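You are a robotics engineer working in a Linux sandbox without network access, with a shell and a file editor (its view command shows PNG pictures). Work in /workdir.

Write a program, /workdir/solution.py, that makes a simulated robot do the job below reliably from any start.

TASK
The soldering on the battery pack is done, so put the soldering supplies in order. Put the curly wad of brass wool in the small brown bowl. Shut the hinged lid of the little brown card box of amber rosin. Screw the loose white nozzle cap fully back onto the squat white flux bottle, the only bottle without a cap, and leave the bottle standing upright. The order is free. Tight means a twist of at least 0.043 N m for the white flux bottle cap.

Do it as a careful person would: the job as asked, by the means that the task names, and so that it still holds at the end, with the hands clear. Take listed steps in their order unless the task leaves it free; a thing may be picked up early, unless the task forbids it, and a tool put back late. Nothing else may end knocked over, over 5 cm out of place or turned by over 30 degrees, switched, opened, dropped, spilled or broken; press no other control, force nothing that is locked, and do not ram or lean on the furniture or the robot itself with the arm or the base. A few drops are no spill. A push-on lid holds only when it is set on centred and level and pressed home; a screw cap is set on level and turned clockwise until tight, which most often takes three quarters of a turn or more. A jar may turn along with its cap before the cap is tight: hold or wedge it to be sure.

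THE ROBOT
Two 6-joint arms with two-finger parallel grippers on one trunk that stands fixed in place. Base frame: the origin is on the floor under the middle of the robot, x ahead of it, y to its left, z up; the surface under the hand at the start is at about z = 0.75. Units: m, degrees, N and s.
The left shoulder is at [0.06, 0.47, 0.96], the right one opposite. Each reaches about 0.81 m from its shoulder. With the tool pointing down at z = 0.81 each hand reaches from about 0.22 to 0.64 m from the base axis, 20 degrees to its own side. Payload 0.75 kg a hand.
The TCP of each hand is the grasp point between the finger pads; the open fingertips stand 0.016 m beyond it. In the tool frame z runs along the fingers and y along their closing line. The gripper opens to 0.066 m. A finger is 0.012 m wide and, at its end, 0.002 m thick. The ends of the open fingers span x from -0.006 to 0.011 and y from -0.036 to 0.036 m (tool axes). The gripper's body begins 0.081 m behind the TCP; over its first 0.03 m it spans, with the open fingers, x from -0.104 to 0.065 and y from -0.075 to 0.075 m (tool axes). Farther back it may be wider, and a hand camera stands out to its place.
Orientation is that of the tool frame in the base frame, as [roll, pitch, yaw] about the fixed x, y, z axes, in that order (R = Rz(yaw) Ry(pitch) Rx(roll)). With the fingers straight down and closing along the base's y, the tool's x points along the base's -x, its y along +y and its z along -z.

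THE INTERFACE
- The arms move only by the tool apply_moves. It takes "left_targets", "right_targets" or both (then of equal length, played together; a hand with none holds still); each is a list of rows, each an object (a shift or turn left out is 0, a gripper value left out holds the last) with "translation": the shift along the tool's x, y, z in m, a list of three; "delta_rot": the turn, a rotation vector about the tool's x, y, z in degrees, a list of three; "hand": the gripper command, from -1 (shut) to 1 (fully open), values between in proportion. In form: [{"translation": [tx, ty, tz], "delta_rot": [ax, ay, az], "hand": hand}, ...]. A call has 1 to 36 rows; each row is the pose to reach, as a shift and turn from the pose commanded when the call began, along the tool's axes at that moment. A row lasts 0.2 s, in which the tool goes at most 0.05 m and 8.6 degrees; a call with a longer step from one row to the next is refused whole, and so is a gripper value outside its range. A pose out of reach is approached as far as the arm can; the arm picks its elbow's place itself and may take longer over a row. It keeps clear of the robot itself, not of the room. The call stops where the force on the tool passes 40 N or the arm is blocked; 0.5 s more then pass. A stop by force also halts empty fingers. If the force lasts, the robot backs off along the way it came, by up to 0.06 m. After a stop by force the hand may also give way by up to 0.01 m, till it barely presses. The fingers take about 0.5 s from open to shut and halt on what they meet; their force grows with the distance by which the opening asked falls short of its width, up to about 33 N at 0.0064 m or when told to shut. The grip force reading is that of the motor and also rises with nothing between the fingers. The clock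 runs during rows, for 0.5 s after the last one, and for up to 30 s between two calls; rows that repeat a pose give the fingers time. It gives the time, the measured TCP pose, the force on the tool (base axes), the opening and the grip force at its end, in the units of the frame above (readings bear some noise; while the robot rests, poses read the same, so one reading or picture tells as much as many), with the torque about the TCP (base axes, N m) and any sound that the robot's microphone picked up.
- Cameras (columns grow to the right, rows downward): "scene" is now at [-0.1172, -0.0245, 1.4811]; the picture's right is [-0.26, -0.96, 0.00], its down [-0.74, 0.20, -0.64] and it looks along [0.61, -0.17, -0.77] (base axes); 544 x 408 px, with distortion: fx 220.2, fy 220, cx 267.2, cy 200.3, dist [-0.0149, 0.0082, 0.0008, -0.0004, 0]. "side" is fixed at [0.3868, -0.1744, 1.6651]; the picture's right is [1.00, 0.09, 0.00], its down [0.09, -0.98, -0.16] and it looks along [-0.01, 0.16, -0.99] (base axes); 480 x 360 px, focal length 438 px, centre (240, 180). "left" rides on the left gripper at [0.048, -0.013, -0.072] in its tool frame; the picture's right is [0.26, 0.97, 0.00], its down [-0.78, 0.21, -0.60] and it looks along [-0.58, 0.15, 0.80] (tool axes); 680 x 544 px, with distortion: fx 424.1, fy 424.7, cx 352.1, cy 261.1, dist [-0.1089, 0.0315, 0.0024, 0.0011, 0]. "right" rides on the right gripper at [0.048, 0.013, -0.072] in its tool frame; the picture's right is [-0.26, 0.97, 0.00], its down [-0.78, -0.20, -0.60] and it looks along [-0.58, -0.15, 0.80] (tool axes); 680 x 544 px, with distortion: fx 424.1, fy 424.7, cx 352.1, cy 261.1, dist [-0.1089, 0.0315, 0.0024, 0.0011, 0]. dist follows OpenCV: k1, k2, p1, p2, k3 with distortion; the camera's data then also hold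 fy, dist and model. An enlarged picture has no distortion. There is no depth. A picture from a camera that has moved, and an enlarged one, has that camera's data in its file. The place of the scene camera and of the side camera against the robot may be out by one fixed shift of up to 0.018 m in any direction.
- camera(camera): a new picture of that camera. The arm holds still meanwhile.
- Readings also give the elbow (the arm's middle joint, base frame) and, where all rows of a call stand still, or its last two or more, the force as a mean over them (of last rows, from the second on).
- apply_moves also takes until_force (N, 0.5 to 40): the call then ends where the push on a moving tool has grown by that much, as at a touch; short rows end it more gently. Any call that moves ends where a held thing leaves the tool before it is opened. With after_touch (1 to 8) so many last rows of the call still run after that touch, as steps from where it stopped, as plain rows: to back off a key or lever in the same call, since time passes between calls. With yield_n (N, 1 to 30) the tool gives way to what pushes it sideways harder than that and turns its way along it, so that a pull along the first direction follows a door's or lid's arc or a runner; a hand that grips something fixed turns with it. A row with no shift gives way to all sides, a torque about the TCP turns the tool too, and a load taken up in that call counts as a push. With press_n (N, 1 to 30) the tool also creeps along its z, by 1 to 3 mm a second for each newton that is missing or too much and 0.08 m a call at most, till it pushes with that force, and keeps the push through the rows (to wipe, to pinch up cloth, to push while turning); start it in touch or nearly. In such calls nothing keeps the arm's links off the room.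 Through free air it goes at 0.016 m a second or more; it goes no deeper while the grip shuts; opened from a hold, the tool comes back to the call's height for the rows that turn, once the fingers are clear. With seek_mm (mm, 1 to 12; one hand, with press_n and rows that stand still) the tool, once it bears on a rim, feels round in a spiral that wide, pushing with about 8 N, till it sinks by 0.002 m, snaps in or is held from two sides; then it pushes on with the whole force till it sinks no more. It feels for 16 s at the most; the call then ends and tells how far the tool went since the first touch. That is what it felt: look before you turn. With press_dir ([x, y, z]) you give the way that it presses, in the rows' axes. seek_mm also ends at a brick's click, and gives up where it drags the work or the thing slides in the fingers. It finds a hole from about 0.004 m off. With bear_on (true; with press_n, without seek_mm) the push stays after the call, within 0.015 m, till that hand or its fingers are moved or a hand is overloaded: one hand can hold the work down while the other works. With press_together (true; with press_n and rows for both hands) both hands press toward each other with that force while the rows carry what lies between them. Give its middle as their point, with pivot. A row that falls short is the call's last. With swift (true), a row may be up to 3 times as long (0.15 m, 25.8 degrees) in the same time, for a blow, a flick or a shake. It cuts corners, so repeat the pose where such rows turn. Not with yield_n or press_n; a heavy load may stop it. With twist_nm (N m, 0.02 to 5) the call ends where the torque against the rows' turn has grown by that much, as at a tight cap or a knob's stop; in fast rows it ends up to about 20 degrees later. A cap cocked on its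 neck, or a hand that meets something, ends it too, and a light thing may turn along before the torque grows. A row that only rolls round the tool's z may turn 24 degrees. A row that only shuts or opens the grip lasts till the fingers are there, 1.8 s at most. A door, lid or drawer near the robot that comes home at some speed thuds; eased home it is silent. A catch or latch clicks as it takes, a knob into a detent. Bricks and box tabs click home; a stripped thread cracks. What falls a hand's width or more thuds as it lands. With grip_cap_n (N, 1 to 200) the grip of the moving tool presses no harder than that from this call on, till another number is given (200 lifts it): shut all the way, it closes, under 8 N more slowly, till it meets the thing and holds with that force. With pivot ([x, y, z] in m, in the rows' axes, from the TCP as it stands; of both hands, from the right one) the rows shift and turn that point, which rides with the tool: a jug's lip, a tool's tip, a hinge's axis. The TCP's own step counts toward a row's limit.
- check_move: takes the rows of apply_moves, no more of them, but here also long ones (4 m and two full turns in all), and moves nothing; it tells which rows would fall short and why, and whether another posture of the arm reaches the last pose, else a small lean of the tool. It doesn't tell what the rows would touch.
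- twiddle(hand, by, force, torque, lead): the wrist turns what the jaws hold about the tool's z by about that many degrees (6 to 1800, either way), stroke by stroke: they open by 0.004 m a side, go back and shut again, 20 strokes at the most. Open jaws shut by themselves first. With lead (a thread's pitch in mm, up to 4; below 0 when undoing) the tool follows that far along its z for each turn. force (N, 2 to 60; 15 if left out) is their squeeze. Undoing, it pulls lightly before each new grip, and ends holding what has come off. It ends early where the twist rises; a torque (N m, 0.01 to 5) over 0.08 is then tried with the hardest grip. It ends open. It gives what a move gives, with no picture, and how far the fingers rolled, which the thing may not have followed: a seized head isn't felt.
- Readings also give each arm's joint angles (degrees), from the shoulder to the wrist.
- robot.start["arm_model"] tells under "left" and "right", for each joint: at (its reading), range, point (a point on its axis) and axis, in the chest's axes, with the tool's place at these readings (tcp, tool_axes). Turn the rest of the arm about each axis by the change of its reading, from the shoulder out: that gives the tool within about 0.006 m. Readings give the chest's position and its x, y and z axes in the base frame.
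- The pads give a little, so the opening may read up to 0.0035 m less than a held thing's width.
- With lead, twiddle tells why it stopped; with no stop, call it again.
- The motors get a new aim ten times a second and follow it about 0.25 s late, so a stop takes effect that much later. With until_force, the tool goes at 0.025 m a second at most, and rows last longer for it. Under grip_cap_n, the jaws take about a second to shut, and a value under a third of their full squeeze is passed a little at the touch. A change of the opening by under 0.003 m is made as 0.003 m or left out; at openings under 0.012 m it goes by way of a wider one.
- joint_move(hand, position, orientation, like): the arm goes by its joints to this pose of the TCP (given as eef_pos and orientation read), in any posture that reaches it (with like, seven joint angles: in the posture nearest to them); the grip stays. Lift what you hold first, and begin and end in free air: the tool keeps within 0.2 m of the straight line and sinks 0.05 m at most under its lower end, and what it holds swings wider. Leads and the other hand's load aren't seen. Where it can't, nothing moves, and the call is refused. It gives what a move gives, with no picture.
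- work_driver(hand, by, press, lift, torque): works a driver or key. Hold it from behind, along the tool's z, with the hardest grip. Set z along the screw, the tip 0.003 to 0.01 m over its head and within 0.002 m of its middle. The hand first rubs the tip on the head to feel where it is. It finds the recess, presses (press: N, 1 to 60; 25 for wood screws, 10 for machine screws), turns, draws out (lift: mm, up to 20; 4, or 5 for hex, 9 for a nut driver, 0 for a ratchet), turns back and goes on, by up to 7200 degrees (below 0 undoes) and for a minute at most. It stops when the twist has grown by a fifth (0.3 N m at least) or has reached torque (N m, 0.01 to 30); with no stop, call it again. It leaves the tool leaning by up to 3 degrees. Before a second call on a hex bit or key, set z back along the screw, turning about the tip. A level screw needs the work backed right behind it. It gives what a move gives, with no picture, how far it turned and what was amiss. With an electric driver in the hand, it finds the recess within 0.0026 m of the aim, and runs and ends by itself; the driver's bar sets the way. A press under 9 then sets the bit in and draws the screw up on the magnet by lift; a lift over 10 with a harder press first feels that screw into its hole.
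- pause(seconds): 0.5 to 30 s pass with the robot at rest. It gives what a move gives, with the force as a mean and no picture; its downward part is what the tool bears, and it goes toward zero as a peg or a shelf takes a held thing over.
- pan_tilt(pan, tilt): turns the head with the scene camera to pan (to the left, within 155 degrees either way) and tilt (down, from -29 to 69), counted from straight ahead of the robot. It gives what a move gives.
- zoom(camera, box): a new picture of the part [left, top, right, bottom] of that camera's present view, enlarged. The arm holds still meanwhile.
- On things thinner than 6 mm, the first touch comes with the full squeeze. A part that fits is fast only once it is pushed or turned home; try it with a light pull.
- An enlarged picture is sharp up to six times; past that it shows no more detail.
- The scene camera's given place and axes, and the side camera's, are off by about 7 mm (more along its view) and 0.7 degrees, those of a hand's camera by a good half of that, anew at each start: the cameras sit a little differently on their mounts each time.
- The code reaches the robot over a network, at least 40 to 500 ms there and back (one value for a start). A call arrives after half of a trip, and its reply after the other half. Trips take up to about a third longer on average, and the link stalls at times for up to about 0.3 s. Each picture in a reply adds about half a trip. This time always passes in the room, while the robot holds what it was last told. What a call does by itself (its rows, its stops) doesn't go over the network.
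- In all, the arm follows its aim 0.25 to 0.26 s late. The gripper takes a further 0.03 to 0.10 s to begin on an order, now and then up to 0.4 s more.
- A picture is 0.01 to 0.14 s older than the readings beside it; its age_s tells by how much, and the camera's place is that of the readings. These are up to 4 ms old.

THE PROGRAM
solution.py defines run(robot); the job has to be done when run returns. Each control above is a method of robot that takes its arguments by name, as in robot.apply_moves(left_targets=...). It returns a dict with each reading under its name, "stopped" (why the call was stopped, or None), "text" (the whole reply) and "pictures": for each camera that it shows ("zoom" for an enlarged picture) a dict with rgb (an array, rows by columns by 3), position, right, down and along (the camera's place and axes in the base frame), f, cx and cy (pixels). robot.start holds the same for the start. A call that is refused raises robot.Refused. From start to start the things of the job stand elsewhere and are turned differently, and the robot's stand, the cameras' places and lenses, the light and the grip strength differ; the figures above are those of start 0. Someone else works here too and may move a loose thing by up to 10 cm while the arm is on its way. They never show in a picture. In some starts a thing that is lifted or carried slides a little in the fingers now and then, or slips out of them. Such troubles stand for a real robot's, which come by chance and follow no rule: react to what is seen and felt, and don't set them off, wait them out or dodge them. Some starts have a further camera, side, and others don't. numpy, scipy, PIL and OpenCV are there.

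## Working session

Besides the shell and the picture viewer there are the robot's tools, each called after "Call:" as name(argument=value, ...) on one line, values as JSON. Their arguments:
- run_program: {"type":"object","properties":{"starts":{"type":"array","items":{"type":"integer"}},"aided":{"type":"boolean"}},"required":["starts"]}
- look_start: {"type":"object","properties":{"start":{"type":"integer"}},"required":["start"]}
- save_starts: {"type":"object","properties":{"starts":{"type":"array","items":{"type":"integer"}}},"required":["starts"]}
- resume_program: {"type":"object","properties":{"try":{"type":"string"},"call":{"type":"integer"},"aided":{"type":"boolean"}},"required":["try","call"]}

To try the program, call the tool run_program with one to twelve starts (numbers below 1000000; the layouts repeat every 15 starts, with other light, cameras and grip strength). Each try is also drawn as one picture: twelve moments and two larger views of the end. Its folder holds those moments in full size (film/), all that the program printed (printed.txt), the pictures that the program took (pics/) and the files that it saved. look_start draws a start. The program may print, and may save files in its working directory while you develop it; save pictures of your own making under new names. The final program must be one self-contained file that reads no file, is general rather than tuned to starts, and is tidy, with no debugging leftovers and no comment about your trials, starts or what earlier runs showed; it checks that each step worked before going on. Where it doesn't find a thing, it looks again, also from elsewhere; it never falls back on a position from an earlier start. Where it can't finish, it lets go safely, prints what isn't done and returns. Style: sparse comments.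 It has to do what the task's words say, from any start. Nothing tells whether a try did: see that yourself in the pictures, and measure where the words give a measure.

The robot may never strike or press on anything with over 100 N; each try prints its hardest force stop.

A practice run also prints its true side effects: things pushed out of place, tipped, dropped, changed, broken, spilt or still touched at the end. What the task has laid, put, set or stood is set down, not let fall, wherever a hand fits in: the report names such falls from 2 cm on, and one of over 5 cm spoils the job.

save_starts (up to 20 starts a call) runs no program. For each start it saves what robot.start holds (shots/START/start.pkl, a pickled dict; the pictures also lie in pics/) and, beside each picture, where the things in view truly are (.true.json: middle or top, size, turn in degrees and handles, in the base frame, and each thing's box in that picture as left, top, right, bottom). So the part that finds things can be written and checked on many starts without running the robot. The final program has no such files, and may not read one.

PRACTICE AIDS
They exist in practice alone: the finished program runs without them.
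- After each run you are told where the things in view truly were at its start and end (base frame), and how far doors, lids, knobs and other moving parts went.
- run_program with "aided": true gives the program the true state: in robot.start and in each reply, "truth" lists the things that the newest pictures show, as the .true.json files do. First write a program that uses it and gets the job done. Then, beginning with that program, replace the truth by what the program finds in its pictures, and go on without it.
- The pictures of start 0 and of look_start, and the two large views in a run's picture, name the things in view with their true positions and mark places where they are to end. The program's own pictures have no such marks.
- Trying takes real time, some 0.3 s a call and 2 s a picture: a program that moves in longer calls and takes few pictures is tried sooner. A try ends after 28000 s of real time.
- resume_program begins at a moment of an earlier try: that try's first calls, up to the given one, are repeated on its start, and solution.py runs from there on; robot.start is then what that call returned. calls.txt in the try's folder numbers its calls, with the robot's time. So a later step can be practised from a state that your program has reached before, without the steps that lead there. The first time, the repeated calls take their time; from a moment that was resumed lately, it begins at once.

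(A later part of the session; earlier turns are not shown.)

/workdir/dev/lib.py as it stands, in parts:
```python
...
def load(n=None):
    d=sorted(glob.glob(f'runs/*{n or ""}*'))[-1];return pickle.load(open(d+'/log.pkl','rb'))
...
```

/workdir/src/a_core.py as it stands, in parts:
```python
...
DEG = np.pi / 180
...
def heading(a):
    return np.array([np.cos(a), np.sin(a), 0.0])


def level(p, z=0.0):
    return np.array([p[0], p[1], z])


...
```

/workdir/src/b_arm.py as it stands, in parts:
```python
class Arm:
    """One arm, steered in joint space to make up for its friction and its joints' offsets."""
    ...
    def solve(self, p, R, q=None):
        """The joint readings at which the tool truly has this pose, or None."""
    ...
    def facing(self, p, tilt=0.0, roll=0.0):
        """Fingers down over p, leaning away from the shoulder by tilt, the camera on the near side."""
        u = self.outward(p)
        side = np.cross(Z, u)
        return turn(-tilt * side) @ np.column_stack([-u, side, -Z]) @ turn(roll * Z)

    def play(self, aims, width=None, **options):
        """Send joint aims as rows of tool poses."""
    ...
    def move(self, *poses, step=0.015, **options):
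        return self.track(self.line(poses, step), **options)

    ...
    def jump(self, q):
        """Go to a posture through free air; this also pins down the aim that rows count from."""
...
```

```bash
cd /workdir; cat dev/build.sh dev/logger.py dev/x_common.py dev/e3.py dev/lib.py dev/mont.py
```

```text
#!/bin/bash
# usage: build.sh parts...   (dev build with logger)
cat "$@" dev/logger.py > solution.py && python3 -m py_compile solution.py


import pickle as _pickle
class _Rec:
    def __init__(s, robot):
        s._r = robot; s.start = robot.start; s.Refused = robot.Refused; s.log = []; s.truth = {}
        s._note('start', {}, robot.start)
    def _note(s, n, kw, rep):
        for t in rep.get('truth', []): s.truth[t['name']] = t
        s.log.append((n, kw, rep))
    def __getattr__(s, n):
        def f(**kw):
            try: rep = getattr(s._r, n)(**kw)
            except s.Refused as e:
                s.log.append((n, kw, {'refused': str(e)})); raise
            s._note(n, kw, rep); return rep
        return f
_run = run
_OUT = []
def dbg(*a):
    _OUT.append(f'[{len(_REC.log)-1}] ' + ' '.join(np.array2string(np.asarray(x), precision=2, suppress_small=True, max_line_width=200) if isinstance(x, (np.ndarray, float)) else str(x) for x in a))
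def run(robot):
    global _REC
    _REC = _Rec(robot)
    try: _run(_REC)
    except Exception:
        import traceback; print(traceback.format_exc()[-700:])
    finally:
        _pickle.dump(_REC.log, open('log.pkl', 'wb')); open('dbg.txt', 'w').write('\n'.join(_OUT)+'\n')
def T(n): 
    t=_REC.truth.get(n)
    return t and {k:t[k] for k in ('centre','yaw','tilt','now') if k in t}
BN,CN='white flux bottle','white flux bottle cap'
def st(arm,tag):
    r=arm.reply;s=arm.side
    dbg(tag,'t',r['t'],'p',arm.pose()[0]/MM,'lead',(arm.aim-arm.q)/DEG,'F',r[s+'_ft_force'],'M',r[s+'_moment'],'w',r[s+'_grip_width'],r[s+'_gripper_force'],r['stopped'],
        [l for l in r['text'].split('\n') if not l.startswith(('t:','left_','right_','chest','head','right joints'))])
def sight(arm,prof,c,loose=1.,radius=.12):
    v=arm.look();f=find_standing(v,prof,c,radius,loose)
    if not f: dbg('not found'); return None
    g=fit_body(v,prof,f.p,f.R,[.03,.03,.03,.2,.2,.01],5);arm.learn(g)
    q=(g.p-v.p)@v.R;arm.place(v)
    f=fit_body(v,prof,level(v.p+v.R@q,TABLE),np.eye(3),[.02,.02,MM,.01,.01,.01],6)
    dbg('sight',f.p/MM,f.score,f.shown,'free',g.p[2]/MM,g.axis[:2]/DEG,'off',arm.offset/DEG)
    return f
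def setup(robot):
    left,arm=Arm(robot,'left'),Arm(robot,'right')
    p=np.array([.27,.27,1.1]);left.jump(left.solve(p,left.facing(p)))
    arm.jump(np.radians([8,40,45,0,25,0]));f=arm.find_mount();dbg('mount',f.score,f.p/MM)
    return arm
def viewpose(arm,c,dist,tilt):
    R=arm.facing(c,tilt*DEG);eye=arm.mount[0]
    return c-R@(eye+unit(np.array([.008,0,.016])-eye)*dist),R
def run(robot):
    arm=setup(robot)
    b=level(T(BN)['centre'],TABLE)
    arm.jump(arm.solve(*viewpose(arm,b+.03*Z,.26,10),np.radians([40,40,60,0,80,0])))
    b=sight(arm,BOTTLE,b,6).p
    c=sight(arm,CAP,b,3,.16).p
    arm.move(viewpose(arm,b+.03*Z,.2,25));b=sight(arm,BOTTLE,b,3).p
    R=arm.facing(b,33*DEG);g=b+.036*Z-R@[.0015,0,.013]
    arm.move((g+.05*Z-.015*arm.outward(b),R));st(arm,'pre');b=sight(arm,BOTTLE,b).p;g=b+.036*Z-R@[.0015,0,.013]
    arm.move((g,R),step=.008);st(arm,'at');dbg('err',(arm.pose()[0]-g)/MM);arm.settle(g,R,1.5*MM);dbg('err',(arm.pose()[0]-g)/MM)
    arm.grip(0,12);st(arm,'grip');arm.look();dbg(T(BN))
    d=np.array([.47,-.14,.75]);R2=arm.facing(d,30*DEG);R2=turn(Z*np.arcsin(np.cross(arm.outward(b),arm.outward(d))[2]))@R;g2=d+R2@(R.T@(g-b))
    arm.move((g+.045*Z,R),(g2+.045*Z,R2));st(arm,'carried');arm.look();dbg(T(BN))
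    arm.move((g2-.001*Z,R2),step=.006);st(arm,'down');dbg(T(BN));arm.grip(JAW);arm.move((g2+.07*Z,R2));b=sight(arm,BOTTLE,d).p;dbg(T(BN))
    tilt=10*DEG
    R=arm.facing(c,tilt);g=c+.004*Z-R@[.0005,0,TIP]
    arm.move((g+.10*Z,R),(g+.04*Z,R));st(arm,'pre cap');c=sight(arm,CAP,c).p;g=c+.004*Z-R@[.0005,0,TIP]
    arm.move((g+.004*Z,R),step=.006);dbg('err',(arm.pose()[0]-g)/MM);c=sight(arm,CAP,c,radius=.02).p;g=c+.004*Z-R@[.0005,0,TIP]
    for k in range(5):arm.settle(g,R,tries=1);dbg('err',(arm.pose()[0]-g)/MM,(arm.aim-arm.q)/DEG)
    arm.grip(0,12);st(arm,'grip');dbg(T(CN))
    p,R=arm.pose();hp,hR=(c-p)@R,R.T
    arm.move((g+.10*Z,R));st(arm,'lift')
    def held(hp,hR):
        v=arm.look();p,R=arm.pose();f=fit_body(v,CAP,p+R@hp,R@hR,[.003,.001,.003,.05,.1,.01],15,R)
        dbg('held',(f.p-p)@R/MM,f.axis@R/DEG,f.support,f.shown,'world',f.p/MM,f.axis/DEG,T(CN));return (f.p-p)@R,R.T@f.R
    hp,hR=held(hp,hR)
    R=arm.facing(b,tilt);R=align(R@hR[:,2],Z)@R
    arm.move((b+.10*Z-R@hp,R),(b+.085*Z-R@hp,R));st(arm,'over');b=sight(arm,BOTTLE,b,radius=.02).p;held(hp,hR)
    g=b+.073*Z-R@hp;arm.move((g,R),step=.004)
    for k in range(5):arm.settle(g,R,.5*MM,tries=1);dbg('err',(arm.pose()[0]-g)/MM,(arm.aim-arm.q)/DEG)
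    sight(arm,BOTTLE,b,radius=.02);dbg(T(BN),T(CN))
    robot.zoom(camera='scene',box=(View(robot.start['pictures']['scene']).project(b+.06*Z)+[[-40,-30],[40,30]]).ravel().tolist())
    J=arm.forward(arm.q)[2];dq=np.linalg.solve(J,np.r_[0,0,-.003,0,0,0])
    for k in range(8):
        arm.play([arm.aim+dq]);st(arm,'press');dbg(T(BN),T(CN))
    held(hp,hR)
    arm.grip(.034);st(arm,'open');arm.look();dbg(T(BN),T(CN))
    arm.move((arm.pose()[0]+.04*Z,R));arm.grip(JAW);arm.look();dbg(T(BN),T(CN))
    _pickle.dump({k:getattr(arm,k) for k in('offset','doubt','mount','aim')},open('arm.pkl','wb'))
import pickle,sys,time,glob
sys.path.insert(0,'dev')
from mont import mont
for _f in sorted(glob.glob('src/*.py')): exec(compile(open(_f).read(),_f,'exec'))
np.set_printoptions(precision=2,suppress=True,linewidth=200)
def load(n=None):
    d=sorted(glob.glob(f'runs/*{n or ""}*'))[-1];return pickle.load(open(d+'/log.pkl','rb'))
class Fake:
    def __init__(s,L):s.start=L[0][2]
def pics(L,ids=None):
    o=[(i,list(r['pictures'].values())[0]['rgb'][...,::-1]) for i,(n,kw,r) in enumerate(L) if n in('camera','zoom') and 'pictures' in r and (ids is None or i in ids)]
    return [a[1] for a in o],[a[0] for a in o]
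import sys,cv2,numpy as np
def mont(ims,cols,scale=1.0,labels=None):
    ims=[cv2.resize(i,None,fx=scale,fy=scale,interpolation=cv2.INTER_AREA if scale<1 else cv2.INTER_CUBIC) for i in ims]
    h=max(i.shape[0] for i in ims);w=max(i.shape[1] for i in ims)
    rows=(len(ims)+cols-1)//cols
    out=np.zeros((rows*h,cols*w,3),np.uint8)
    for k,i in enumerate(ims):
        if i.ndim==2:i=cv2.cvtColor(i,cv2.COLOR_GRAY2BGR)
        i=i.copy()
        if labels: cv2.putText(i,str(labels[k]),(3,14),0,0.5,(0,255,255),1)
        out[k//cols*h:k//cols*h+i.shape[0],k%cols*w:k%cols*w+i.shape[1]]=i
    return out
if __name__=='__main__':
    o,cols,sc=sys.argv[1],int(sys.argv[2]),float(sys.argv[3])
    fs=sys.argv[4:]
    cv2.imwrite(o,mont([cv2.imread(f) for f in fs],cols,sc,[f[-28:] for f in fs]))
```

View /workdir/view/a.png

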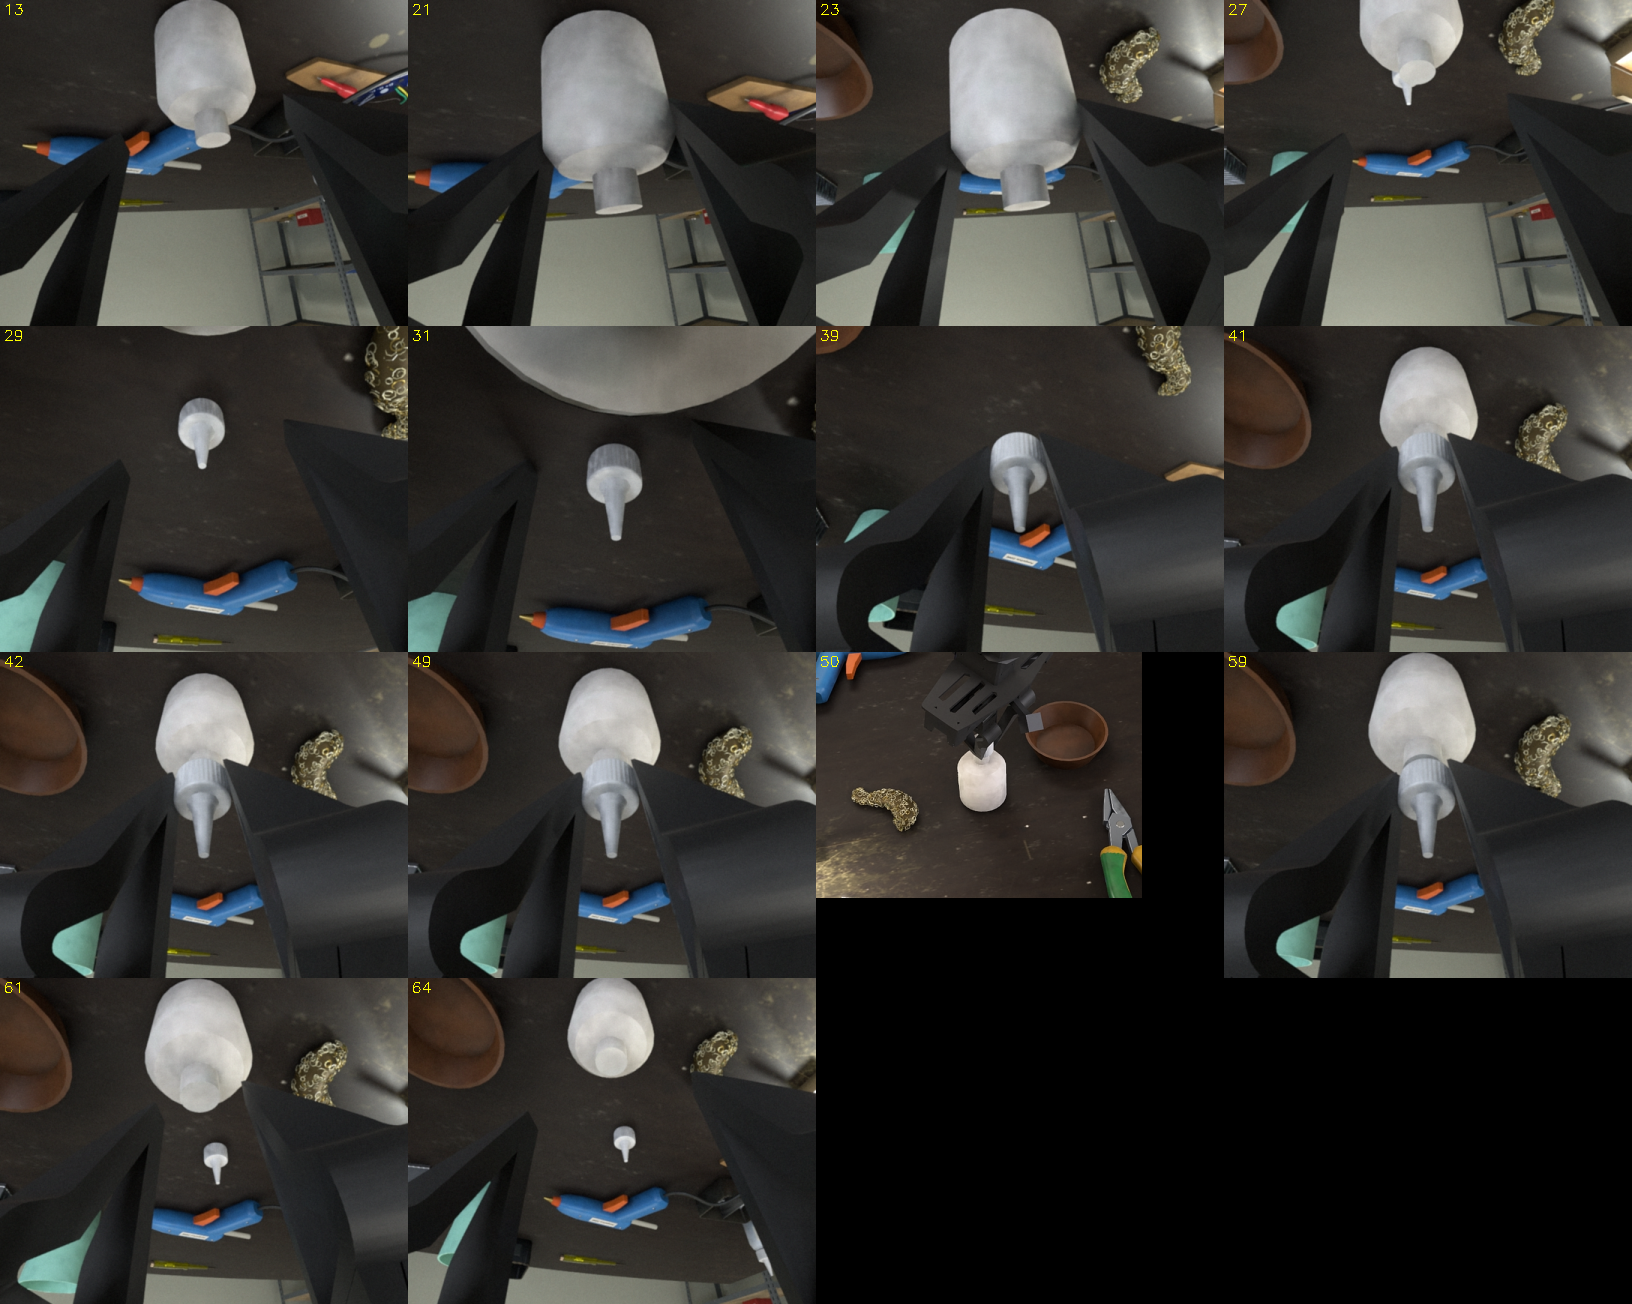

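```bash
cd /workdir; cat runs/006_start0/dbg.txt | cut -c1-260
```

```text
[6] mount 1. [-1.04 -3.46 -0.01]
[8] sight [566.42 -29.58 750.03] 1. 1. free 751.94 [-0.42 -0.71] off [ 0.1   0.27 -0.34 -0.21  0.81 -0.13  0.02]
[9] sight [ 540.27 -113.46  749.99] 1. 1. free 749.93 [-0.11 -0.15] off [ 0.11  0.29 -0.38 -0.23  0.92 -0.1   0.03]
[11] sight [565.5  -32.03 749.96] 1. 1. free 750.16 [-0.39 -0.11] off [ 0.12  0.32 -0.42 -0.25  1.05  0.29  0.04]
[12] pre t 14.4 p [547.55 -49.38 835.68] lead [-0.09 -0.23 -1.16  0.22 -0.15 -0.43] F [-15.4, -11.3, 3.5] M [-0.36, 0.27, 0.02] w 0.07 0.1 None []
[13] sight [565.74 -31.98 750.04] 0.99 0.92 free 750.19 [-0.07 -0.14] off [ 0.1   0.34 -0.44 -0.21  1.12  0.12  0.05]
[14] at t 16.7 p [557.77 -38.76 785.83] lead [ 0.07 -0.19 -1.25  0.15  0.04 -0.29] F [-13.8, -12.4, 5.5] M [-0.3, 0.27, 0.03] w 0.07 0. None []
[14] err [ -3.57  -2.97 -11.93]
[19] err [-0.26 -0.12  0.64]
[20] grip t 23. p [562.42 -35.52 801.19] lead [ 0.06 -2.92 -0.49  0.04 -0.06 -0.04] F [12.7, 10.4, 0.4] M [-0.2, 0.4, -0.03] w 0.05 9.6 None []
[21] {'centre': [0.567, -0.031, 0.785], 'yaw': 132.0, 'tilt': 0}
[22] carried t 26.4 p [ 462.26 -147.41  835.12] lead [-0.14 -2.46  0.09  0.48 -0.65 -0.46] F [12.0, 10.3, -6.9] M [-0.2, 0.29, -0.03] w 0.05 10.1 None []
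[23] {'centre': [0.467, -0.144, 0.817], 'yaw': 134.0, 'tilt': 1}
[24] down t 28.6 p [ 465.71 -145.36  799.47] lead [ 0.08  0.98 -0.39  1.12  0.14 -1.31] F [-8.2, -8.1, 14.8] M [-0.19, 0.32, -0.09] w 0.05 10.2 None []
[24] {'centre': [0.47, -0.141, 0.785], 'yaw': 136.0, 'tilt': 0}
[27] sight [ 468.62 -142.3   750.18] 0.88 0.57 free 750.64 [ 0.03 -0.05] off [ 0.09  0.19 -0.25 -0.2   1.1   0.05  0.01]
[27] {'centre': [0.47, -0.141, 0.785], 'yaw': 136.0, 'tilt': 0}
[28] pre cap t 35.3 p [ 534.65 -117.83  797.43] lead [-0.15 -0.41 -0.07 -0.04 -0.24 -0.18] F [3.3, 2.8, 4.8] M [-0.14, 0.34, -0.02] w 0.07 0. None []
[29] sight [ 539.05 -115.32  749.76] 0.99 1. free 749.27 [0.64 0.19] off [ 0.13  0.04 -0.11 -0.34  0.92  0.23 -0.02]
[30] err [-4.82 -4.12 -2.65]
[31] sight [ 539.67 -115.43  749.86] 0.99 1. free 749.58 [0.18 0.11] off [ 0.14 -0.02 -0.05 -0.34  0.84  0.22 -0.02]
[32] err [-2.95 -2.02 -2.13] [-0.16  0.45 -0.81  0.09 -1.02  0.79]
[33] err [-0.05 -0.01 -2.15] [-0.19  0.18 -0.65  0.17 -0.91  0.78]
[34] err [ 0.44 -0.   -1.86] [-0.12 -1.57 -0.18  0.01 -0.5   0.34]
[35] err [ 0.55 -0.4  -1.96] [ 0.02 -2.07  0.14 -0.19 -0.05 -0.21]
[36] err [ 0.36 -0.41 -1.85] [ 0.03 -2.23  0.18  0.06  0.24 -0.59]
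[37] grip t 45.7 p [ 535.09 -117.32  767.88] lead [-0.14 -2.07 -0.06  0.05 -0.27  0.04] F [-8.7, -4.9, 1.0] M [0.1, -0.35, 0.01] w 0.02 9.6 None []
[37] {'centre': [0.539, -0.115, 0.768], 'yaw': -90.0, 'tilt': 0}
[38] lift t 47.8 p [ 535.09 -119.46  856.36] lead [-0.14 -2.93 -1.03  0.13  0.3  -0.27] F [0.4, 0.5, -8.8] M [0.15, -0.31, 0.0] w 0.02 9.9 None []
[39] held [-0.66 -0.21 17.84] [ -9.94  -0.15 -56.43] 0.95 0.63 world [ 537.79 -117.81  838.78] [ 1.49  1.3  57.26] {'centre': [0.539, -0.118, 0.857], 'yaw': -90.0, 'tilt': 2}
[40] over t 50. p [ 462.62 -146.81  843.37] lead [ 0.19 -0.26  0.03  0.01 -0.21  0.1 ] F [2.1, 1.2, 5.5] M [-0.31, 0.27, 0.05] w 0.02 10. None []
[41] sight [ 468.04 -142.02  750.12] 0.83 0.84 free 750.42 [-0.31 -0.12] off [ 0.13 -0.06  0.06 -0.29  0.9   0.19 -0.02]
[42] held [-1.18 -0.37 18.44] [-10.18  -0.2  -56.38] 0.72 0.64 world [ 465.38 -145.05  825.05] [ 1.15  0.71 57.28] {'centre': [0.467, -0.144, 0.843], 'yaw': -89.0, 'tilt': 1}
[44] err [-0.45 -0.69 -2.93] [ 0.19 -1.63 -0.08  0.02  0.01 -0.07]
[45] err [-1.76 -0.19 -2.72] [ 0.09 -2.17 -0.06 -0.06 -0.32 -0.11]
[46] err [-0.35  0.22 -2.95] [ 0.01 -2.44 -0.03 -0.15 -0.17 -0.08]
[47] err [-0.56 -0.18 -2.75] [-0.02 -2.67 -0.19 -0.17  0.15 -0.1 ]
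[48] err [-0.85 -0.88 -1.34] [-0.01 -2.66 -0.45 -0.19  0.18 -0.14]
[49] sight [ 468.41 -141.99  749.93] 0.85 0.84 free 749.86 [-0.1   0.03] off [ 0.12 -0.05  0.04 -0.26  0.92  0.18 -0.02]
[49] {'centre': [0.471, -0.141, 0.785], 'yaw': 136.0, 'tilt': 0} {'centre': [0.469, -0.142, 0.84], 'yaw': -88.0, 'tilt': 0}
[51] press t 56.8 p [ 464.27 -144.99  839.81] lead [ 0.01 -2.37 -0.23 -0.19 -0.33 -0.13] F [11.8, 9.9, -3.1] M [-0.21, 0.35, -0.04] w 0.02 9.8 None []
[51] {'centre': [0.471, -0.141, 0.785], 'yaw': 136.0, 'tilt': 0} {'centre': [0.469, -0.142, 0.841], 'yaw': -88.0, 'tilt': 0}
[52] press t 57.6 p [ 464.87 -144.18  840.29] lead [-0.02 -2.06 -0.08 -0.18 -0.48 -0.16] F [5.7, 5.1, -2.2] M [-0.19, 0.35, -0.03] w 0.02 10.3 None []
[52] {'centre': [0.471, -0.141, 0.785], 'yaw': 136.0, 'tilt': 0} {'centre': [0.469, -0.141, 0.841], 'yaw': -88.0, 'tilt': 0}
[53] press t 58.4 p [ 465.87 -143.57  840.57] lead [-0.01 -1.75  0.   -0.19 -0.48 -0.14] F [6.8, 6.9, -0.7] M [-0.22, 0.35, -0.03] w 0.02 9.3 None []
[53] {'centre': [0.471, -0.141, 0.785], 'yaw': 136.0, 'tilt': 0} {'centre': [0.47, -0.141, 0.841], 'yaw': -88.0, 'tilt': 1}
[54] press t 59.2 p [ 467.16 -142.76  840.65] lead [ 0.02 -1.52  0.19 -0.19 -0.5  -0.12] F [9.4, 8.4, 1.5] M [-0.24, 0.35, -0.04] w 0.02 9.9 None []
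[54] {'centre': [0.471, -0.141, 0.785], 'yaw': 136.0, 'tilt': 0} {'centre': [0.472, -0.14, 0.842], 'yaw': -88.0, 'tilt': 1}
[55] press t 60. p [ 467.56 -142.56  840.14] lead [ 0.03 -1.21  0.12 -0.19 -0.44 -0.1 ] F [7.0, 6.3, 2.2] M [-0.22, 0.34, -0.05] w 0.02 9.5 None []
[55] {'centre': [0.471, -0.141, 0.785], 'yaw': 136.0, 'tilt': 0} {'centre': [0.472, -0.139, 0.841], 'yaw': -88.0, 'tilt': 2}
[56] press t 60.8 p [ 468.36 -142.05  840.12] lead [ 0.04 -1.    0.34 -0.19 -0.67 -0.09] F [5.5, 4.2, 3.7] M [-0.25, 0.35, -0.05] w 0.02 9.8 None []
[56] {'centre': [0.471, -0.141, 0.785], 'yaw': 136.0, 'tilt': 0} {'centre': [0.473, -0.139, 0.841], 'yaw': -88.0, 'tilt': 2}
[57] press t 61.6 p [ 467.86 -142.15  838.11] lead [ 0.01 -0.72  0.03 -0.19 -0.43 -0.12] F [4.4, 3.9, 3.9] M [-0.24, 0.36, -0.02] w 0.02 9.8 None []
[57] {'centre': [0.471, -0.141, 0.785], 'yaw': 136.0, 'tilt': 0} {'centre': [0.472, -0.139, 0.839], 'yaw': -88.0, 'tilt': 2}
[58] press t 62.4 p [ 468.56 -141.64  837.79] lead [ 0.02 -0.47  0.1  -0.19 -0.45 -0.12] F [3.6, 2.5, 4.6] M [-0.26, 0.35, -0.04] w 0.02 9.4 None []
[58] {'centre': [0.471, -0.141, 0.785], 'yaw': 136.0, 'tilt': 0} {'centre': [0.473, -0.139, 0.839], 'yaw': -88.0, 'tilt': 2}
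[59] held [-0.88 -0.25 18.07] [ -9.91  -0.16 -56.43] 0.9 0.63 world [ 472.31 -138.99  820.29] [-1.46 -1.26 57.26] {'centre': [0.473, -0.139, 0.839], 'yaw': -88.0, 'tilt': 2}
[60] open t 64.3 p [ 468.66 -141.84  837.29] lead [ 0.03 -0.46 -0.05 -0.16 -0.22 -0.21] F [-4.2, -2.9, -1.8] M [0.2, -0.36, 0.0] w 0.03 0. None []
[61] {'centre': [0.471, -0.141, 0.785], 'yaw': 136.0, 'tilt': 0} {'centre': [0.578, -0.079, 0.768], 'yaw': 12.0, 'tilt': 0}
[64] {'centre': [0.471, -0.141, 0.785], 'yaw': 136.0, 'tilt': 0} {'centre': [0.578, -0.079, 0.768], 'yaw': 12.0, 'tilt': 0}
```

View /workdir/start0/pics/000_side.png

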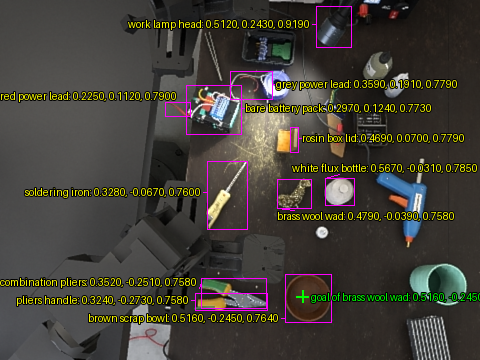

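```bash
cd /workdir; cat > dev/e4.py <<'E'
def run(robot):
    left,arm=Arm(robot,'left'),Arm(robot,'right')
    p=np.array([.27,.27,1.1]);left.jump(left.solve(p,left.facing(p)))
    D=[]
    def rec(tag):D.append((tag,arm.aim.copy(),arm.q.copy(),arm.reply['right_joint angles'],arm.reply['right_ft_force'],arm.reply['right_moment']))
    u=heading(40*DEG);S=level(arm.shoulder)
    p=S+.54*u+.95*Z
    arm.jump(arm.solve(p,arm.facing(p),np.radians([40,40,60,0,80,0])));rec('jump')
    for rho,tilt in((.45,0),(.54,0),(.62,15),(.68,30)):
        for dr,dz,dy in((0,.97,0),(0,.91,0),(0,.95,0),(0,.91,0),(-.03,.91,.02),(0,.91,0)):
            p=S+(rho+dr)*u+dz*Z+dy*np.cross(Z,u)
            try: arm.move((p,arm.facing(p,tilt*DEG)),step=.008);rec('mv')
            except Trouble: pass
    p=S+.54*u+.90*Z;arm.move((p+.03*Z,arm.facing(p)),(p,arm.facing(p)));rec('mv')
    for j,s,n in((0,.07,12),(2,.15,14),(4,.12,12),(3,.12,10),(1,.25,14),(5,.15,8)):
        for sg in(-1,1):
            for k in range(n):
                a=arm.aim.copy();a[j]+=sg*s*DEG;arm.play([a]);rec(j)
    _pickle.dump(D,open('D.pkl','wb'))
E
dev/build.sh src/{a_core,b_arm,c_find}.py dev/x_common.py dev/e4.py; python3 -c "
import pickle;s=pickle.load(open('shots/0/start.pkl','rb'));print(s['arm_model']['right'])"
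```

```text
{'at': [49.98, 5.92, 0.0, 76.16, -0.07, 98.5, 49.86], 'range': [[-175.0, 175.0], [-104.0, 70.0], [0.0, 0.0], [2.0, 178.0], [-175.0, 175.0], [-105.0, 126.0], [-175.0, 175.0]], 'point': [[0.06, -0.47, -0.0481], [0.06, -0.47, 0.0], [0.06, -0.47, 0.0], [0.118, -0.4009, 0.2923], [0.2454, -0.2492, 0.3198], [0.3091, -0.1734, 0.3336], [0.3085, -0.1743, 0.2288]], 'axis': [[0.0, 0.0, 1.0], [-0.7658, 0.6431, 0.0], [0.0, 0.0, 0.0], [-0.7658, 0.6431, 0.0], [0.637, 0.7585, 0.1378], [-0.7657, 0.6432, -0.0013], [-0.0055, -0.0085, -0.9999]], 'slides': [False, False, False, False, False, False, False], 'tcp': [0.3081, -0.1751, 0.1339], 'tool_axes': [[-1.0, -0.001, 0.0047], [-0.0011, 1.0, -0.0085], [-0.0047, -0.0085, -1.0]]}
```

Call:
run_program(starts=[0,1,2], aided=true)

```text
start 0: the program ran to its end; ended at 166 s after 166 calls; force stops 0; side effects: none; picture: runs/007_start0/film.png
truly, at the start (base frame, m): brass wool wad middle [0.479, -0.039, 0.758], turned 97.0 degrees; brown scrap bowl middle [0.516, -0.245, 0.764], turned -114.0 degrees; rosin box lid middle [0.469, 0.07, 0.779], turned to 110.0 degrees (shut 0.0, open 140.0); white flux bottle middle [0.567, -0.031, 0.785], turned 132.0 degrees; red balance wire middle [0.281, 0.131, 0.798]; white balance wire middle [0.272, 0.115, 0.797]; yellow balance wire middle [0.278, 0.14, 0.795]; red power lead middle [0.225, 0.112, 0.79]; bare battery pack middle [0.297, 0.124, 0.773], turned -106.0 degrees; work lamp head middle [0.512, 0.243, 0.919], turned to -0.0 degrees (shut -35.0, open 35.0); grey power lead middle [0.359, 0.191, 0.779]; iron switch middle [0.304, -0.115, 0.773], turned to -12.0 degrees (shut -12.0, open 12.0); solder wire middle [0.413, 0.192, 0.78]; combination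 pliers middle [0.352, -0.251, 0.758], turned -90.0 degrees; soldering iron middle [0.328, -0.067, 0.76], turned -118.0 degrees; pliers handle middle [0.324, -0.273, 0.758], turned to 0.0 degrees (shut 0.0, open 32.0)
truly, at the end (base frame, m): brass wool wad middle [0.479, -0.039, 0.758], turned 97.0 degrees; brown scrap bowl middle [0.516, -0.245, 0.764], turned -114.0 degrees; rosin box lid middle [0.469, 0.07, 0.779], turned to 110.0 degrees (shut 0.0, open 140.0); white flux bottle middle [0.567, -0.031, 0.785], turned 132.0 degrees; white flux bottle cap middle [0.54, -0.115, 0.768], turned -90.0 degrees; iron switch middle [0.304, -0.115, 0.773], turned to -12.0 degrees (shut -12.0, open 12.0); soldering iron middle [0.328, -0.067, 0.76], turned -118.0 degrees; combination pliers middle [0.352, -0.251, 0.758], turned -90.0 degrees; rosin box middle [0.45, 0.07, 0.757], turned -90.0 degrees; pliers handle middle [0.324, -0.273, 0.758], turned to 0.0 degrees (shut 0.0, open 32.0); glue gun trigger middle [0.694, -0.038, 0.763], turned to -0.0 degrees (shut 0.0, open 20.0); plywood slat middle [0.559, 0.094, 0.752], turned -90.0 degrees; red test probe middle [0.564, 0.093, 0.759], turned -94.0 degrees; glue gun middle [0.693, -0.033, 0.763], turned -98.0 degrees; work lamp head middle [0.512, 0.243, 0.919], turned to -0.0 degrees (shut -35.0, open 35.0); case screw middle [0.63, 0.1, 0.756], turned -83.0 degrees
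truly, parts that move: rosin box lid turns from 0 (shut) to 140 (open) degrees: 110 at the start, 110 to 110 on the way, 110 at the end; work lamp head turns from -35 (shut) to 35 (open) degrees: -0 at the start, -0 to -0 on the way, -0 at the end; iron switch turns from -12 (shut) to 12 (open) degrees: -12 at the start, -12 to -12 on the way, -12 at the end; pliers handle turns from 0 (shut) to 32 (open) degrees: 0 at the start, 0 to 0 on the way, 0 at the end; tweezers leg turns from 0 (shut) to 5 (open) degrees: -0 at the start, -0 to -0 on the way, -0 at the end; glue gun trigger turns from 0 (shut) to 20 (open) degrees: -0 at the start, -0 to -0 on the way, -0 at the end

start 1: the program ran to its end; ended at 202 s after 166 calls; force stops 0; side effects: none; picture: runs/007_start1/film.png
truly, at the start (base frame, m): brass wool wad middle [0.482, -0.034, 0.758], turned 9.0 degrees; brown scrap bowl middle [0.54, -0.311, 0.764], turned 156.0 degrees; rosin box lid middle [0.469, 0.07, 0.779], turned to 110.0 degrees (shut 0.0, open 140.0); white flux bottle middle [0.555, -0.043, 0.785], turned 172.0 degrees; red balance wire middle [0.281, 0.131, 0.798]; white balance wire middle [0.272, 0.115, 0.797]; yellow balance wire middle [0.278, 0.14, 0.795]; bare battery pack middle [0.297, 0.124, 0.773], turned -106.0 degrees; grey power lead middle [0.359, 0.191, 0.779]; work lamp head middle [0.512, 0.243, 0.919], turned to -0.0 degrees (shut -35.0, open 35.0); red power lead middle [0.225, 0.112, 0.79]; solder wire middle [0.413, 0.192, 0.78]; solder spool middle [0.425, 0.19, 0.763], turned -90.0 degrees; pink wire offcut middle [0.371, 0.2, 0.751]; rosin box middle [0.45, 0.07, 0.757], turned -90.0 degrees; steel tweezers middle [0.287, 0.251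, 0.754], turned -69.0 degrees
truly, at the end (base frame, m): brass wool wad middle [0.482, -0.034, 0.758], turned 9.0 degrees; brown scrap bowl middle [0.54, -0.311, 0.764], turned 156.0 degrees; rosin box lid middle [0.469, 0.07, 0.779], turned to 110.0 degrees (shut 0.0, open 140.0); white flux bottle middle [0.555, -0.043, 0.785], turned 172.0 degrees; white flux bottle cap middle [0.54, -0.115, 0.768], turned -90.0 degrees; iron switch middle [0.304, -0.115, 0.773], turned to -12.0 degrees (shut -12.0, open 12.0); soldering iron middle [0.328, -0.067, 0.76], turned -118.0 degrees; combination pliers middle [0.352, -0.251, 0.758], turned -90.0 degrees; rosin box middle [0.45, 0.07, 0.757], turned -90.0 degrees; pliers handle middle [0.324, -0.273, 0.758], turned to 0.0 degrees (shut 0.0, open 32.0); glue gun trigger middle [0.694, -0.038, 0.763], turned to -0.0 degrees (shut 0.0, open 20.0); plywood slat middle [0.559, 0.094, 0.752], turned -90.0 degrees; red test probe middle [0.564, 0.093, 0.759], turned -94.0 degrees; glue gun middle [0.693, -0.033, 0.763], turned -98.0 degrees; work lamp head middle [0.512, 0.243, 0.919], turned to -0.0 degrees (shut -35.0, open 35.0); case screw middle [0.649, 0.079, 0.756], turned 94.0 degrees
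truly, parts that move: rosin box lid turns from 0 (shut) to 140 (open) degrees: 110 at the start, 110 to 110 on the way, 110 at the end; work lamp head turns from -35 (shut) to 35 (open) degrees: -0 at the start, -0 to -0 on the way, -0 at the end; iron switch turns from -12 (shut) to 12 (open) degrees: -12 at the start, -12 to -12 on the way, -12 at the end; pliers handle turns from 0 (shut) to 32 (open) degrees: 0 at the start, 0 to 0 on the way, 0 at the end; tweezers leg turns from 0 (shut) to 5 (open) degrees: -0 at the start, -0 to -0 on the way, -0 at the end; glue gun trigger turns from 0 (shut) to 20 (open) degrees: -0 at the start, -0 to -0 on the way, -0 at the end

start 2: the program ran to its end; ended at 225 s after 166 calls; force stops 0; side effects: none; picture: runs/007_start2/film.png
truly, at the start (base frame, m): brass wool wad middle [0.434, -0.117, 0.758], turned -90.0 degrees; brown scrap bowl middle [0.527, -0.325, 0.764], turned 69.0 degrees; rosin box lid middle [0.469, 0.02, 0.779], turned to 110.0 degrees (shut 0.0, open 140.0); white flux bottle middle [0.516, -0.092, 0.785], turned 15.0 degrees; red balance wire middle [0.281, 0.081, 0.798]; white balance wire middle [0.272, 0.065, 0.797]; yellow balance wire middle [0.278, 0.09, 0.795]; bare battery pack middle [0.297, 0.074, 0.773], turned -106.0 degrees; grey power lead middle [0.359, 0.141, 0.779]; red power lead middle [0.225, 0.062, 0.79]; solder wire middle [0.413, 0.142, 0.78]; work lamp head middle [0.512, 0.193, 0.919], turned to -0.0 degrees (shut -35.0, open 35.0); solder spool middle [0.425, 0.14, 0.763], turned -90.0 degrees; pink wire offcut middle [0.371, 0.15, 0.751]; rosin box middle [0.45, 0.02, 0.757], turned -90.0 degrees; steel tweezers middle [0.287, 0.201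, 0.754], turned -69.0 degrees
truly, at the end (base frame, m): brass wool wad middle [0.434, -0.117, 0.758], turned -90.0 degrees; brown scrap bowl middle [0.527, -0.325, 0.764], turned 69.0 degrees; rosin box lid middle [0.469, 0.02, 0.779], turned to 110.0 degrees (shut 0.0, open 140.0); white flux bottle middle [0.516, -0.092, 0.785], turned 15.0 degrees; white flux bottle cap middle [0.54, -0.165, 0.768], turned -90.0 degrees; rosin box middle [0.45, 0.02, 0.757], turned -90.0 degrees; soldering iron middle [0.328, -0.117, 0.76], turned -118.0 degrees; iron switch middle [0.304, -0.165, 0.773], turned to -12.0 degrees (shut -12.0, open 12.0); plywood slat middle [0.559, 0.044, 0.752], turned -90.0 degrees; red test probe middle [0.564, 0.043, 0.759], turned -94.0 degrees; combination pliers middle [0.352, -0.301, 0.758], turned -90.0 degrees; glue gun trigger middle [0.694, -0.088, 0.763], turned to -0.0 degrees (shut 0.0, open 20.0); case screw middle [0.631, 0.043, 0.756], turned -82.0 degrees; case screw middle [0.63, 0.05, 0.756], turned -83.0 degrees; case screw middle [0.648, 0.029, 0.756], turned 94.0 degrees; case screw middle [0.647, 0.036, 0.756], turned 93.0 degrees
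truly, parts that move: rosin box lid turns from 0 (shut) to 140 (open) degrees: 110 at the start, 110 to 110 on the way, 110 at the end; work lamp head turns from -35 (shut) to 35 (open) degrees: -0 at the start, -0 to -0 on the way, -0 at the end; iron switch turns from -12 (shut) to 12 (open) degrees: -12 at the start, -12 to -12 on the way, -12 at the end; grey spare knob turns from -135 (shut) to 135 (open) degrees: -0 at the start, -0 to -0 on the way, -0 at the end; tweezers leg turns from 0 (shut) to 5 (open) degrees: -0 at the start, -0 to -0 on the way, -0 at the end; glue gun trigger turns from 0 (shut) to 20 (open) degrees: -0 at the start, -0 to -0 on the way, -0 at the end; pliers handle turns from 0 (shut) to 32 (open) degrees: 0 at the start, 0 to 0 on the way, 0 at the end
```

```bash
cd /workdir; cat > dev/id1.py <<'E'
import pickle,numpy as np,cv2
try:
    import matplotlib; matplotlib.use('Agg'); import matplotlib.pyplot as plt
except Exception as e: print('no mpl')
np.set_printoptions(precision=2,suppress=True,linewidth=220)
for s in (0,1,2):
    D=pickle.load(open(f'runs/007_start{s}/D.pkl','rb'))
    print('start',s)
    for j in range(6):
        r=[(np.degrees(D[i][2][j]-D[i-1][2][j]),np.degrees(D[i][1][j]-D[i][2][j])) for i in range(1,len(D)) if D[i][0]=='mv']
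        r=np.array(r);print(j,'up',r[r[:,0]>.4,1],'dn',r[r[:,0]<-.4,1])
    if s<2:
      for j in range(6):
        ii=[i for i in range(len(D)) if D[i][0]==j]
        print(j,'dq',np.round([100*np.degrees(D[i][2][j]-D[i-1][2][j]) for i in ii]).astype(int))
        print(j,'ld',np.round([100*np.degrees(D[i][1][j]-D[i][2][j]) for i in ii]).astype(int))
E
python3 dev/id1.py
```

```text
no mpl
start 0
0 up [0.23 0.21 0.14 0.09] dn [-0.31 -0.09 -0.02 -0.14]
1 up [-0.35 -0.33 -0.31 -0.12 -0.41 -0.15 -0.65 -0.13 -0.45 -1.58  0.19] dn [-2.54 -2.47 -2.28 -2.99 -3.42 -3.19 -2.92 -3.44 -3.09 -0.24]
2 up [ 0.29  0.24  0.19  0.08  0.13 -0.22  0.48  0.87  0.24  0.09  0.48 -0.03 -0.02] dn [-0.73 -0.75 -1.32 -0.65 -1.17 -0.37 -1.02 -1.27 -0.67  1.31 -2.1 ]
3 up [0.13] dn [0.28]
4 up [ 0.25  0.14  0.61  0.17  0.39 -0.01  0.28  0.27 -1.16  0.98 -0.11] dn [-0.45 -0.67 -0.54 -0.2  -0.36 -0.12 -0.58 -1.05 -0.65 -0.37 -0.16 -0.74 -0.18]
5 up [-0.02 -0.13  0.01 -0.05 -0.05 -0.19 -0.37] dn [ 0.09 -0.01  0.03 -0.09 -0.1   0.03 -0.06]
0 dq [  0   0  -1  -6  -7  -9  -6 -16  -2  -1 -11 -10  -2   1  -1   2   1   5   6  14   1  11   8   6]
0 ld [  0  -7 -13 -13 -14 -11 -12  -3  -7 -13  -9  -6   3  10  18  23  29  31  32  25  31  27  26  27]
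1 dq [  7   1  -5   2   0   2 -10 -10 -29  -8 -14 -26 -33 -23   2  -7   0   1  -5  -2  -3   5   7  -2   1  21  63  -1]
1 ld [-125 -151 -171 -198 -224 -250 -265 -280 -276 -293 -304 -303 -295 -296 -273 -241 -216 -192 -161 -135 -107  -87  -69  -42  -18  -14  -51  -25]
2 dq [  3   5 -15 -36 -24  24 -21 -32   6  -1   0  -9 -22 -14 -12  40  -3   8 -12  16  22  39   5   0   1   0  36  12]
2 ld [ -43  -64  -64  -43  -34  -74  -67  -50  -71  -86 -101 -107 -100 -101  -74  -99  -81  -74  -47  -48  -55  -79  -69  -54  -41  -26  -47  -44]
3 dq [  0   0   0 -41   0   0   0 -51 -10 -10   0   0   0   0  40   0   0  31   0   0]
3 ld [-18 -30 -42 -14 -26 -38 -50 -11 -13 -15  -3   9  21  33   5  17  29  10  22  34]
4 dq [ -3  -6  -1   0 -43  -3   1 -13 -17 -11   1  -7   1   0  -3  -5  19   2  -1   8  15  75   4   0]
4 ld [  5  -1 -12 -24   7  -2 -15 -14  -8  -9 -23 -28 -17  -5  10  27  20  30  43  47  44 -19 -11   0]
5 dq [-11  -9   0 -31   0  -1 -48  -1   0  -1   1  -1  21  -1  -1  20]
5 ld [-15 -21 -36 -20 -35 -49 -16 -30 -15   1  15  30  24  40  56  51]
start 1
0 up [0.07 0.16 0.12 0.32] dn [-0.11 -0.24 -0.26  0.  ]
1 up [-0.28 -0.3  -0.06 -0.22 -0.35 -0.04 -0.89 -0.57 -0.33 -0.65 -2.6 ] dn [-2.43 -2.59 -2.08 -1.6  -2.5  -2.84 -3.16 -2.95 -3.23 -4.78 -2.09]
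2 up [0.52 0.23 0.23 0.25 0.1  0.07 0.02 0.67 0.61 0.3  0.24 0.6  0.48] dn [-0.45 -1.16 -1.21 -0.55 -1.02 -1.58 -0.3  -0.71 -0.95 -0.49  0.26]
3 up [] dn [-0.07  0.14]
4 up [-0.21  0.59  0.41 -0.15  0.24  0.42 -0.25 -0.15 -0.27 -0.69 -0.47] dn [-0.6  -0.33 -0.5  -0.67 -0.3  -0.31 -0.11 -0.93 -0.74 -0.45  0.   -0.41 -0.72]
5 up [ 0.18  0.14  0.23 -0.03 -0.1 ] dn [0.11 0.1  0.21 0.04 0.07]
0 dq [  3   0  -1  -2  -5 -23  -1  -7 -18  -1  -8  -2  -1   0  -1   1   1   1  10  13   4   3  12  -1]
0 ld [17 10  4 -1 -4 12  6  6 17 11 12  7 15 22 30 36 42 48 45 40 43 47 41 50]
1 dq [  2  -4   1   0  -6   3  -9   4 -28 -27 -14 -22 -20 -26  -2  -8  -4  -4   2  -5   2   1   6   0  10  66  13  28]
1 ld [-303 -324 -350 -376 -395 -423 -439 -468 -465 -463 -474 -477 -482 -481 -454 -421 -392 -362 -339 -309 -285 -261 -242 -218 -202 -243 -232 -235]
2 dq [ -7 -36 -17  -5  -1 -10 -15  -9 -24   2   8 -32 -34 -10  -1   5  27   5   3   2  24  11  34  16 -11  15   7   5]
2 ld [-34 -13 -11 -21 -35 -40 -40 -46 -37 -53 -76 -59 -40 -44 -29 -19 -30 -21  -9   4  -5  -1 -20 -22   4   4  12  22]
3 dq [  0   0 -10   0 -20   0 -41   0   0 -51 -10  30   0  10  31   0   0  30   0   0]
3 ld [ 14   2   0 -12  -4 -16  14   2 -11  28  50  32  44  46  27  38  50  32  44  56]
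4 dq [ -2  11   2   5 -97   9  -3   3   0 -45 -21   1   0  -6   8  13   0  21  20  -1  25   3  -4  -3]
4 ld [-17 -40 -54 -70  15  -6 -15 -30 -42  -9   0 -14  -2  16  20  20  32  23  15  28  15  24  40  54]
5 dq [  0   0  -1 -49  -1  11 -31   1 -10   0   0   0  29   0  -2  19]
5 ld [33 18  4 38 24 -2 14 -2 23 38 53 69 55 70 87 82]
start 2
0 up [0.1  0.19 0.08 0.07] dn [-0.13 -0.2  -0.17 -0.11]
1 up [-0.28 -0.13  0.01  0.06 -0.3  -0.26 -1.   -0.48 -0.95  0.05 -1.41] dn [-2.73 -2.34 -2.28 -3.01 -3.61 -2.94 -2.94 -3.06 -3.02 -0.18]
2 up [ 0.43  0.26 -0.4   0.05 -0.03  0.14  0.42  1.1  -0.4   0.3  -0.33 -0.2  -0.19] dn [-1.04 -1.09 -1.48 -0.61 -1.    0.63 -2.49 -0.86  0.33 -1.75  1.32]
3 up [] dn [-0.    0.17]
4 up [ 0.32  0.05  0.49  0.16  0.12 -0.78  1.02  0.31  0.58 -1.23  0.18] dn [-0.49 -0.56  0.15 -0.37 -0.15 -0.25 -0.51 -1.19 -0.08 -0.56 -1.06 -0.21 -0.17]
5 up [-0.09  0.12  0.11 -0.05 -0.1   0.03  0.13 -0.04] dn [ 0.05  0.1   0.01  0.01 -0.11]
```

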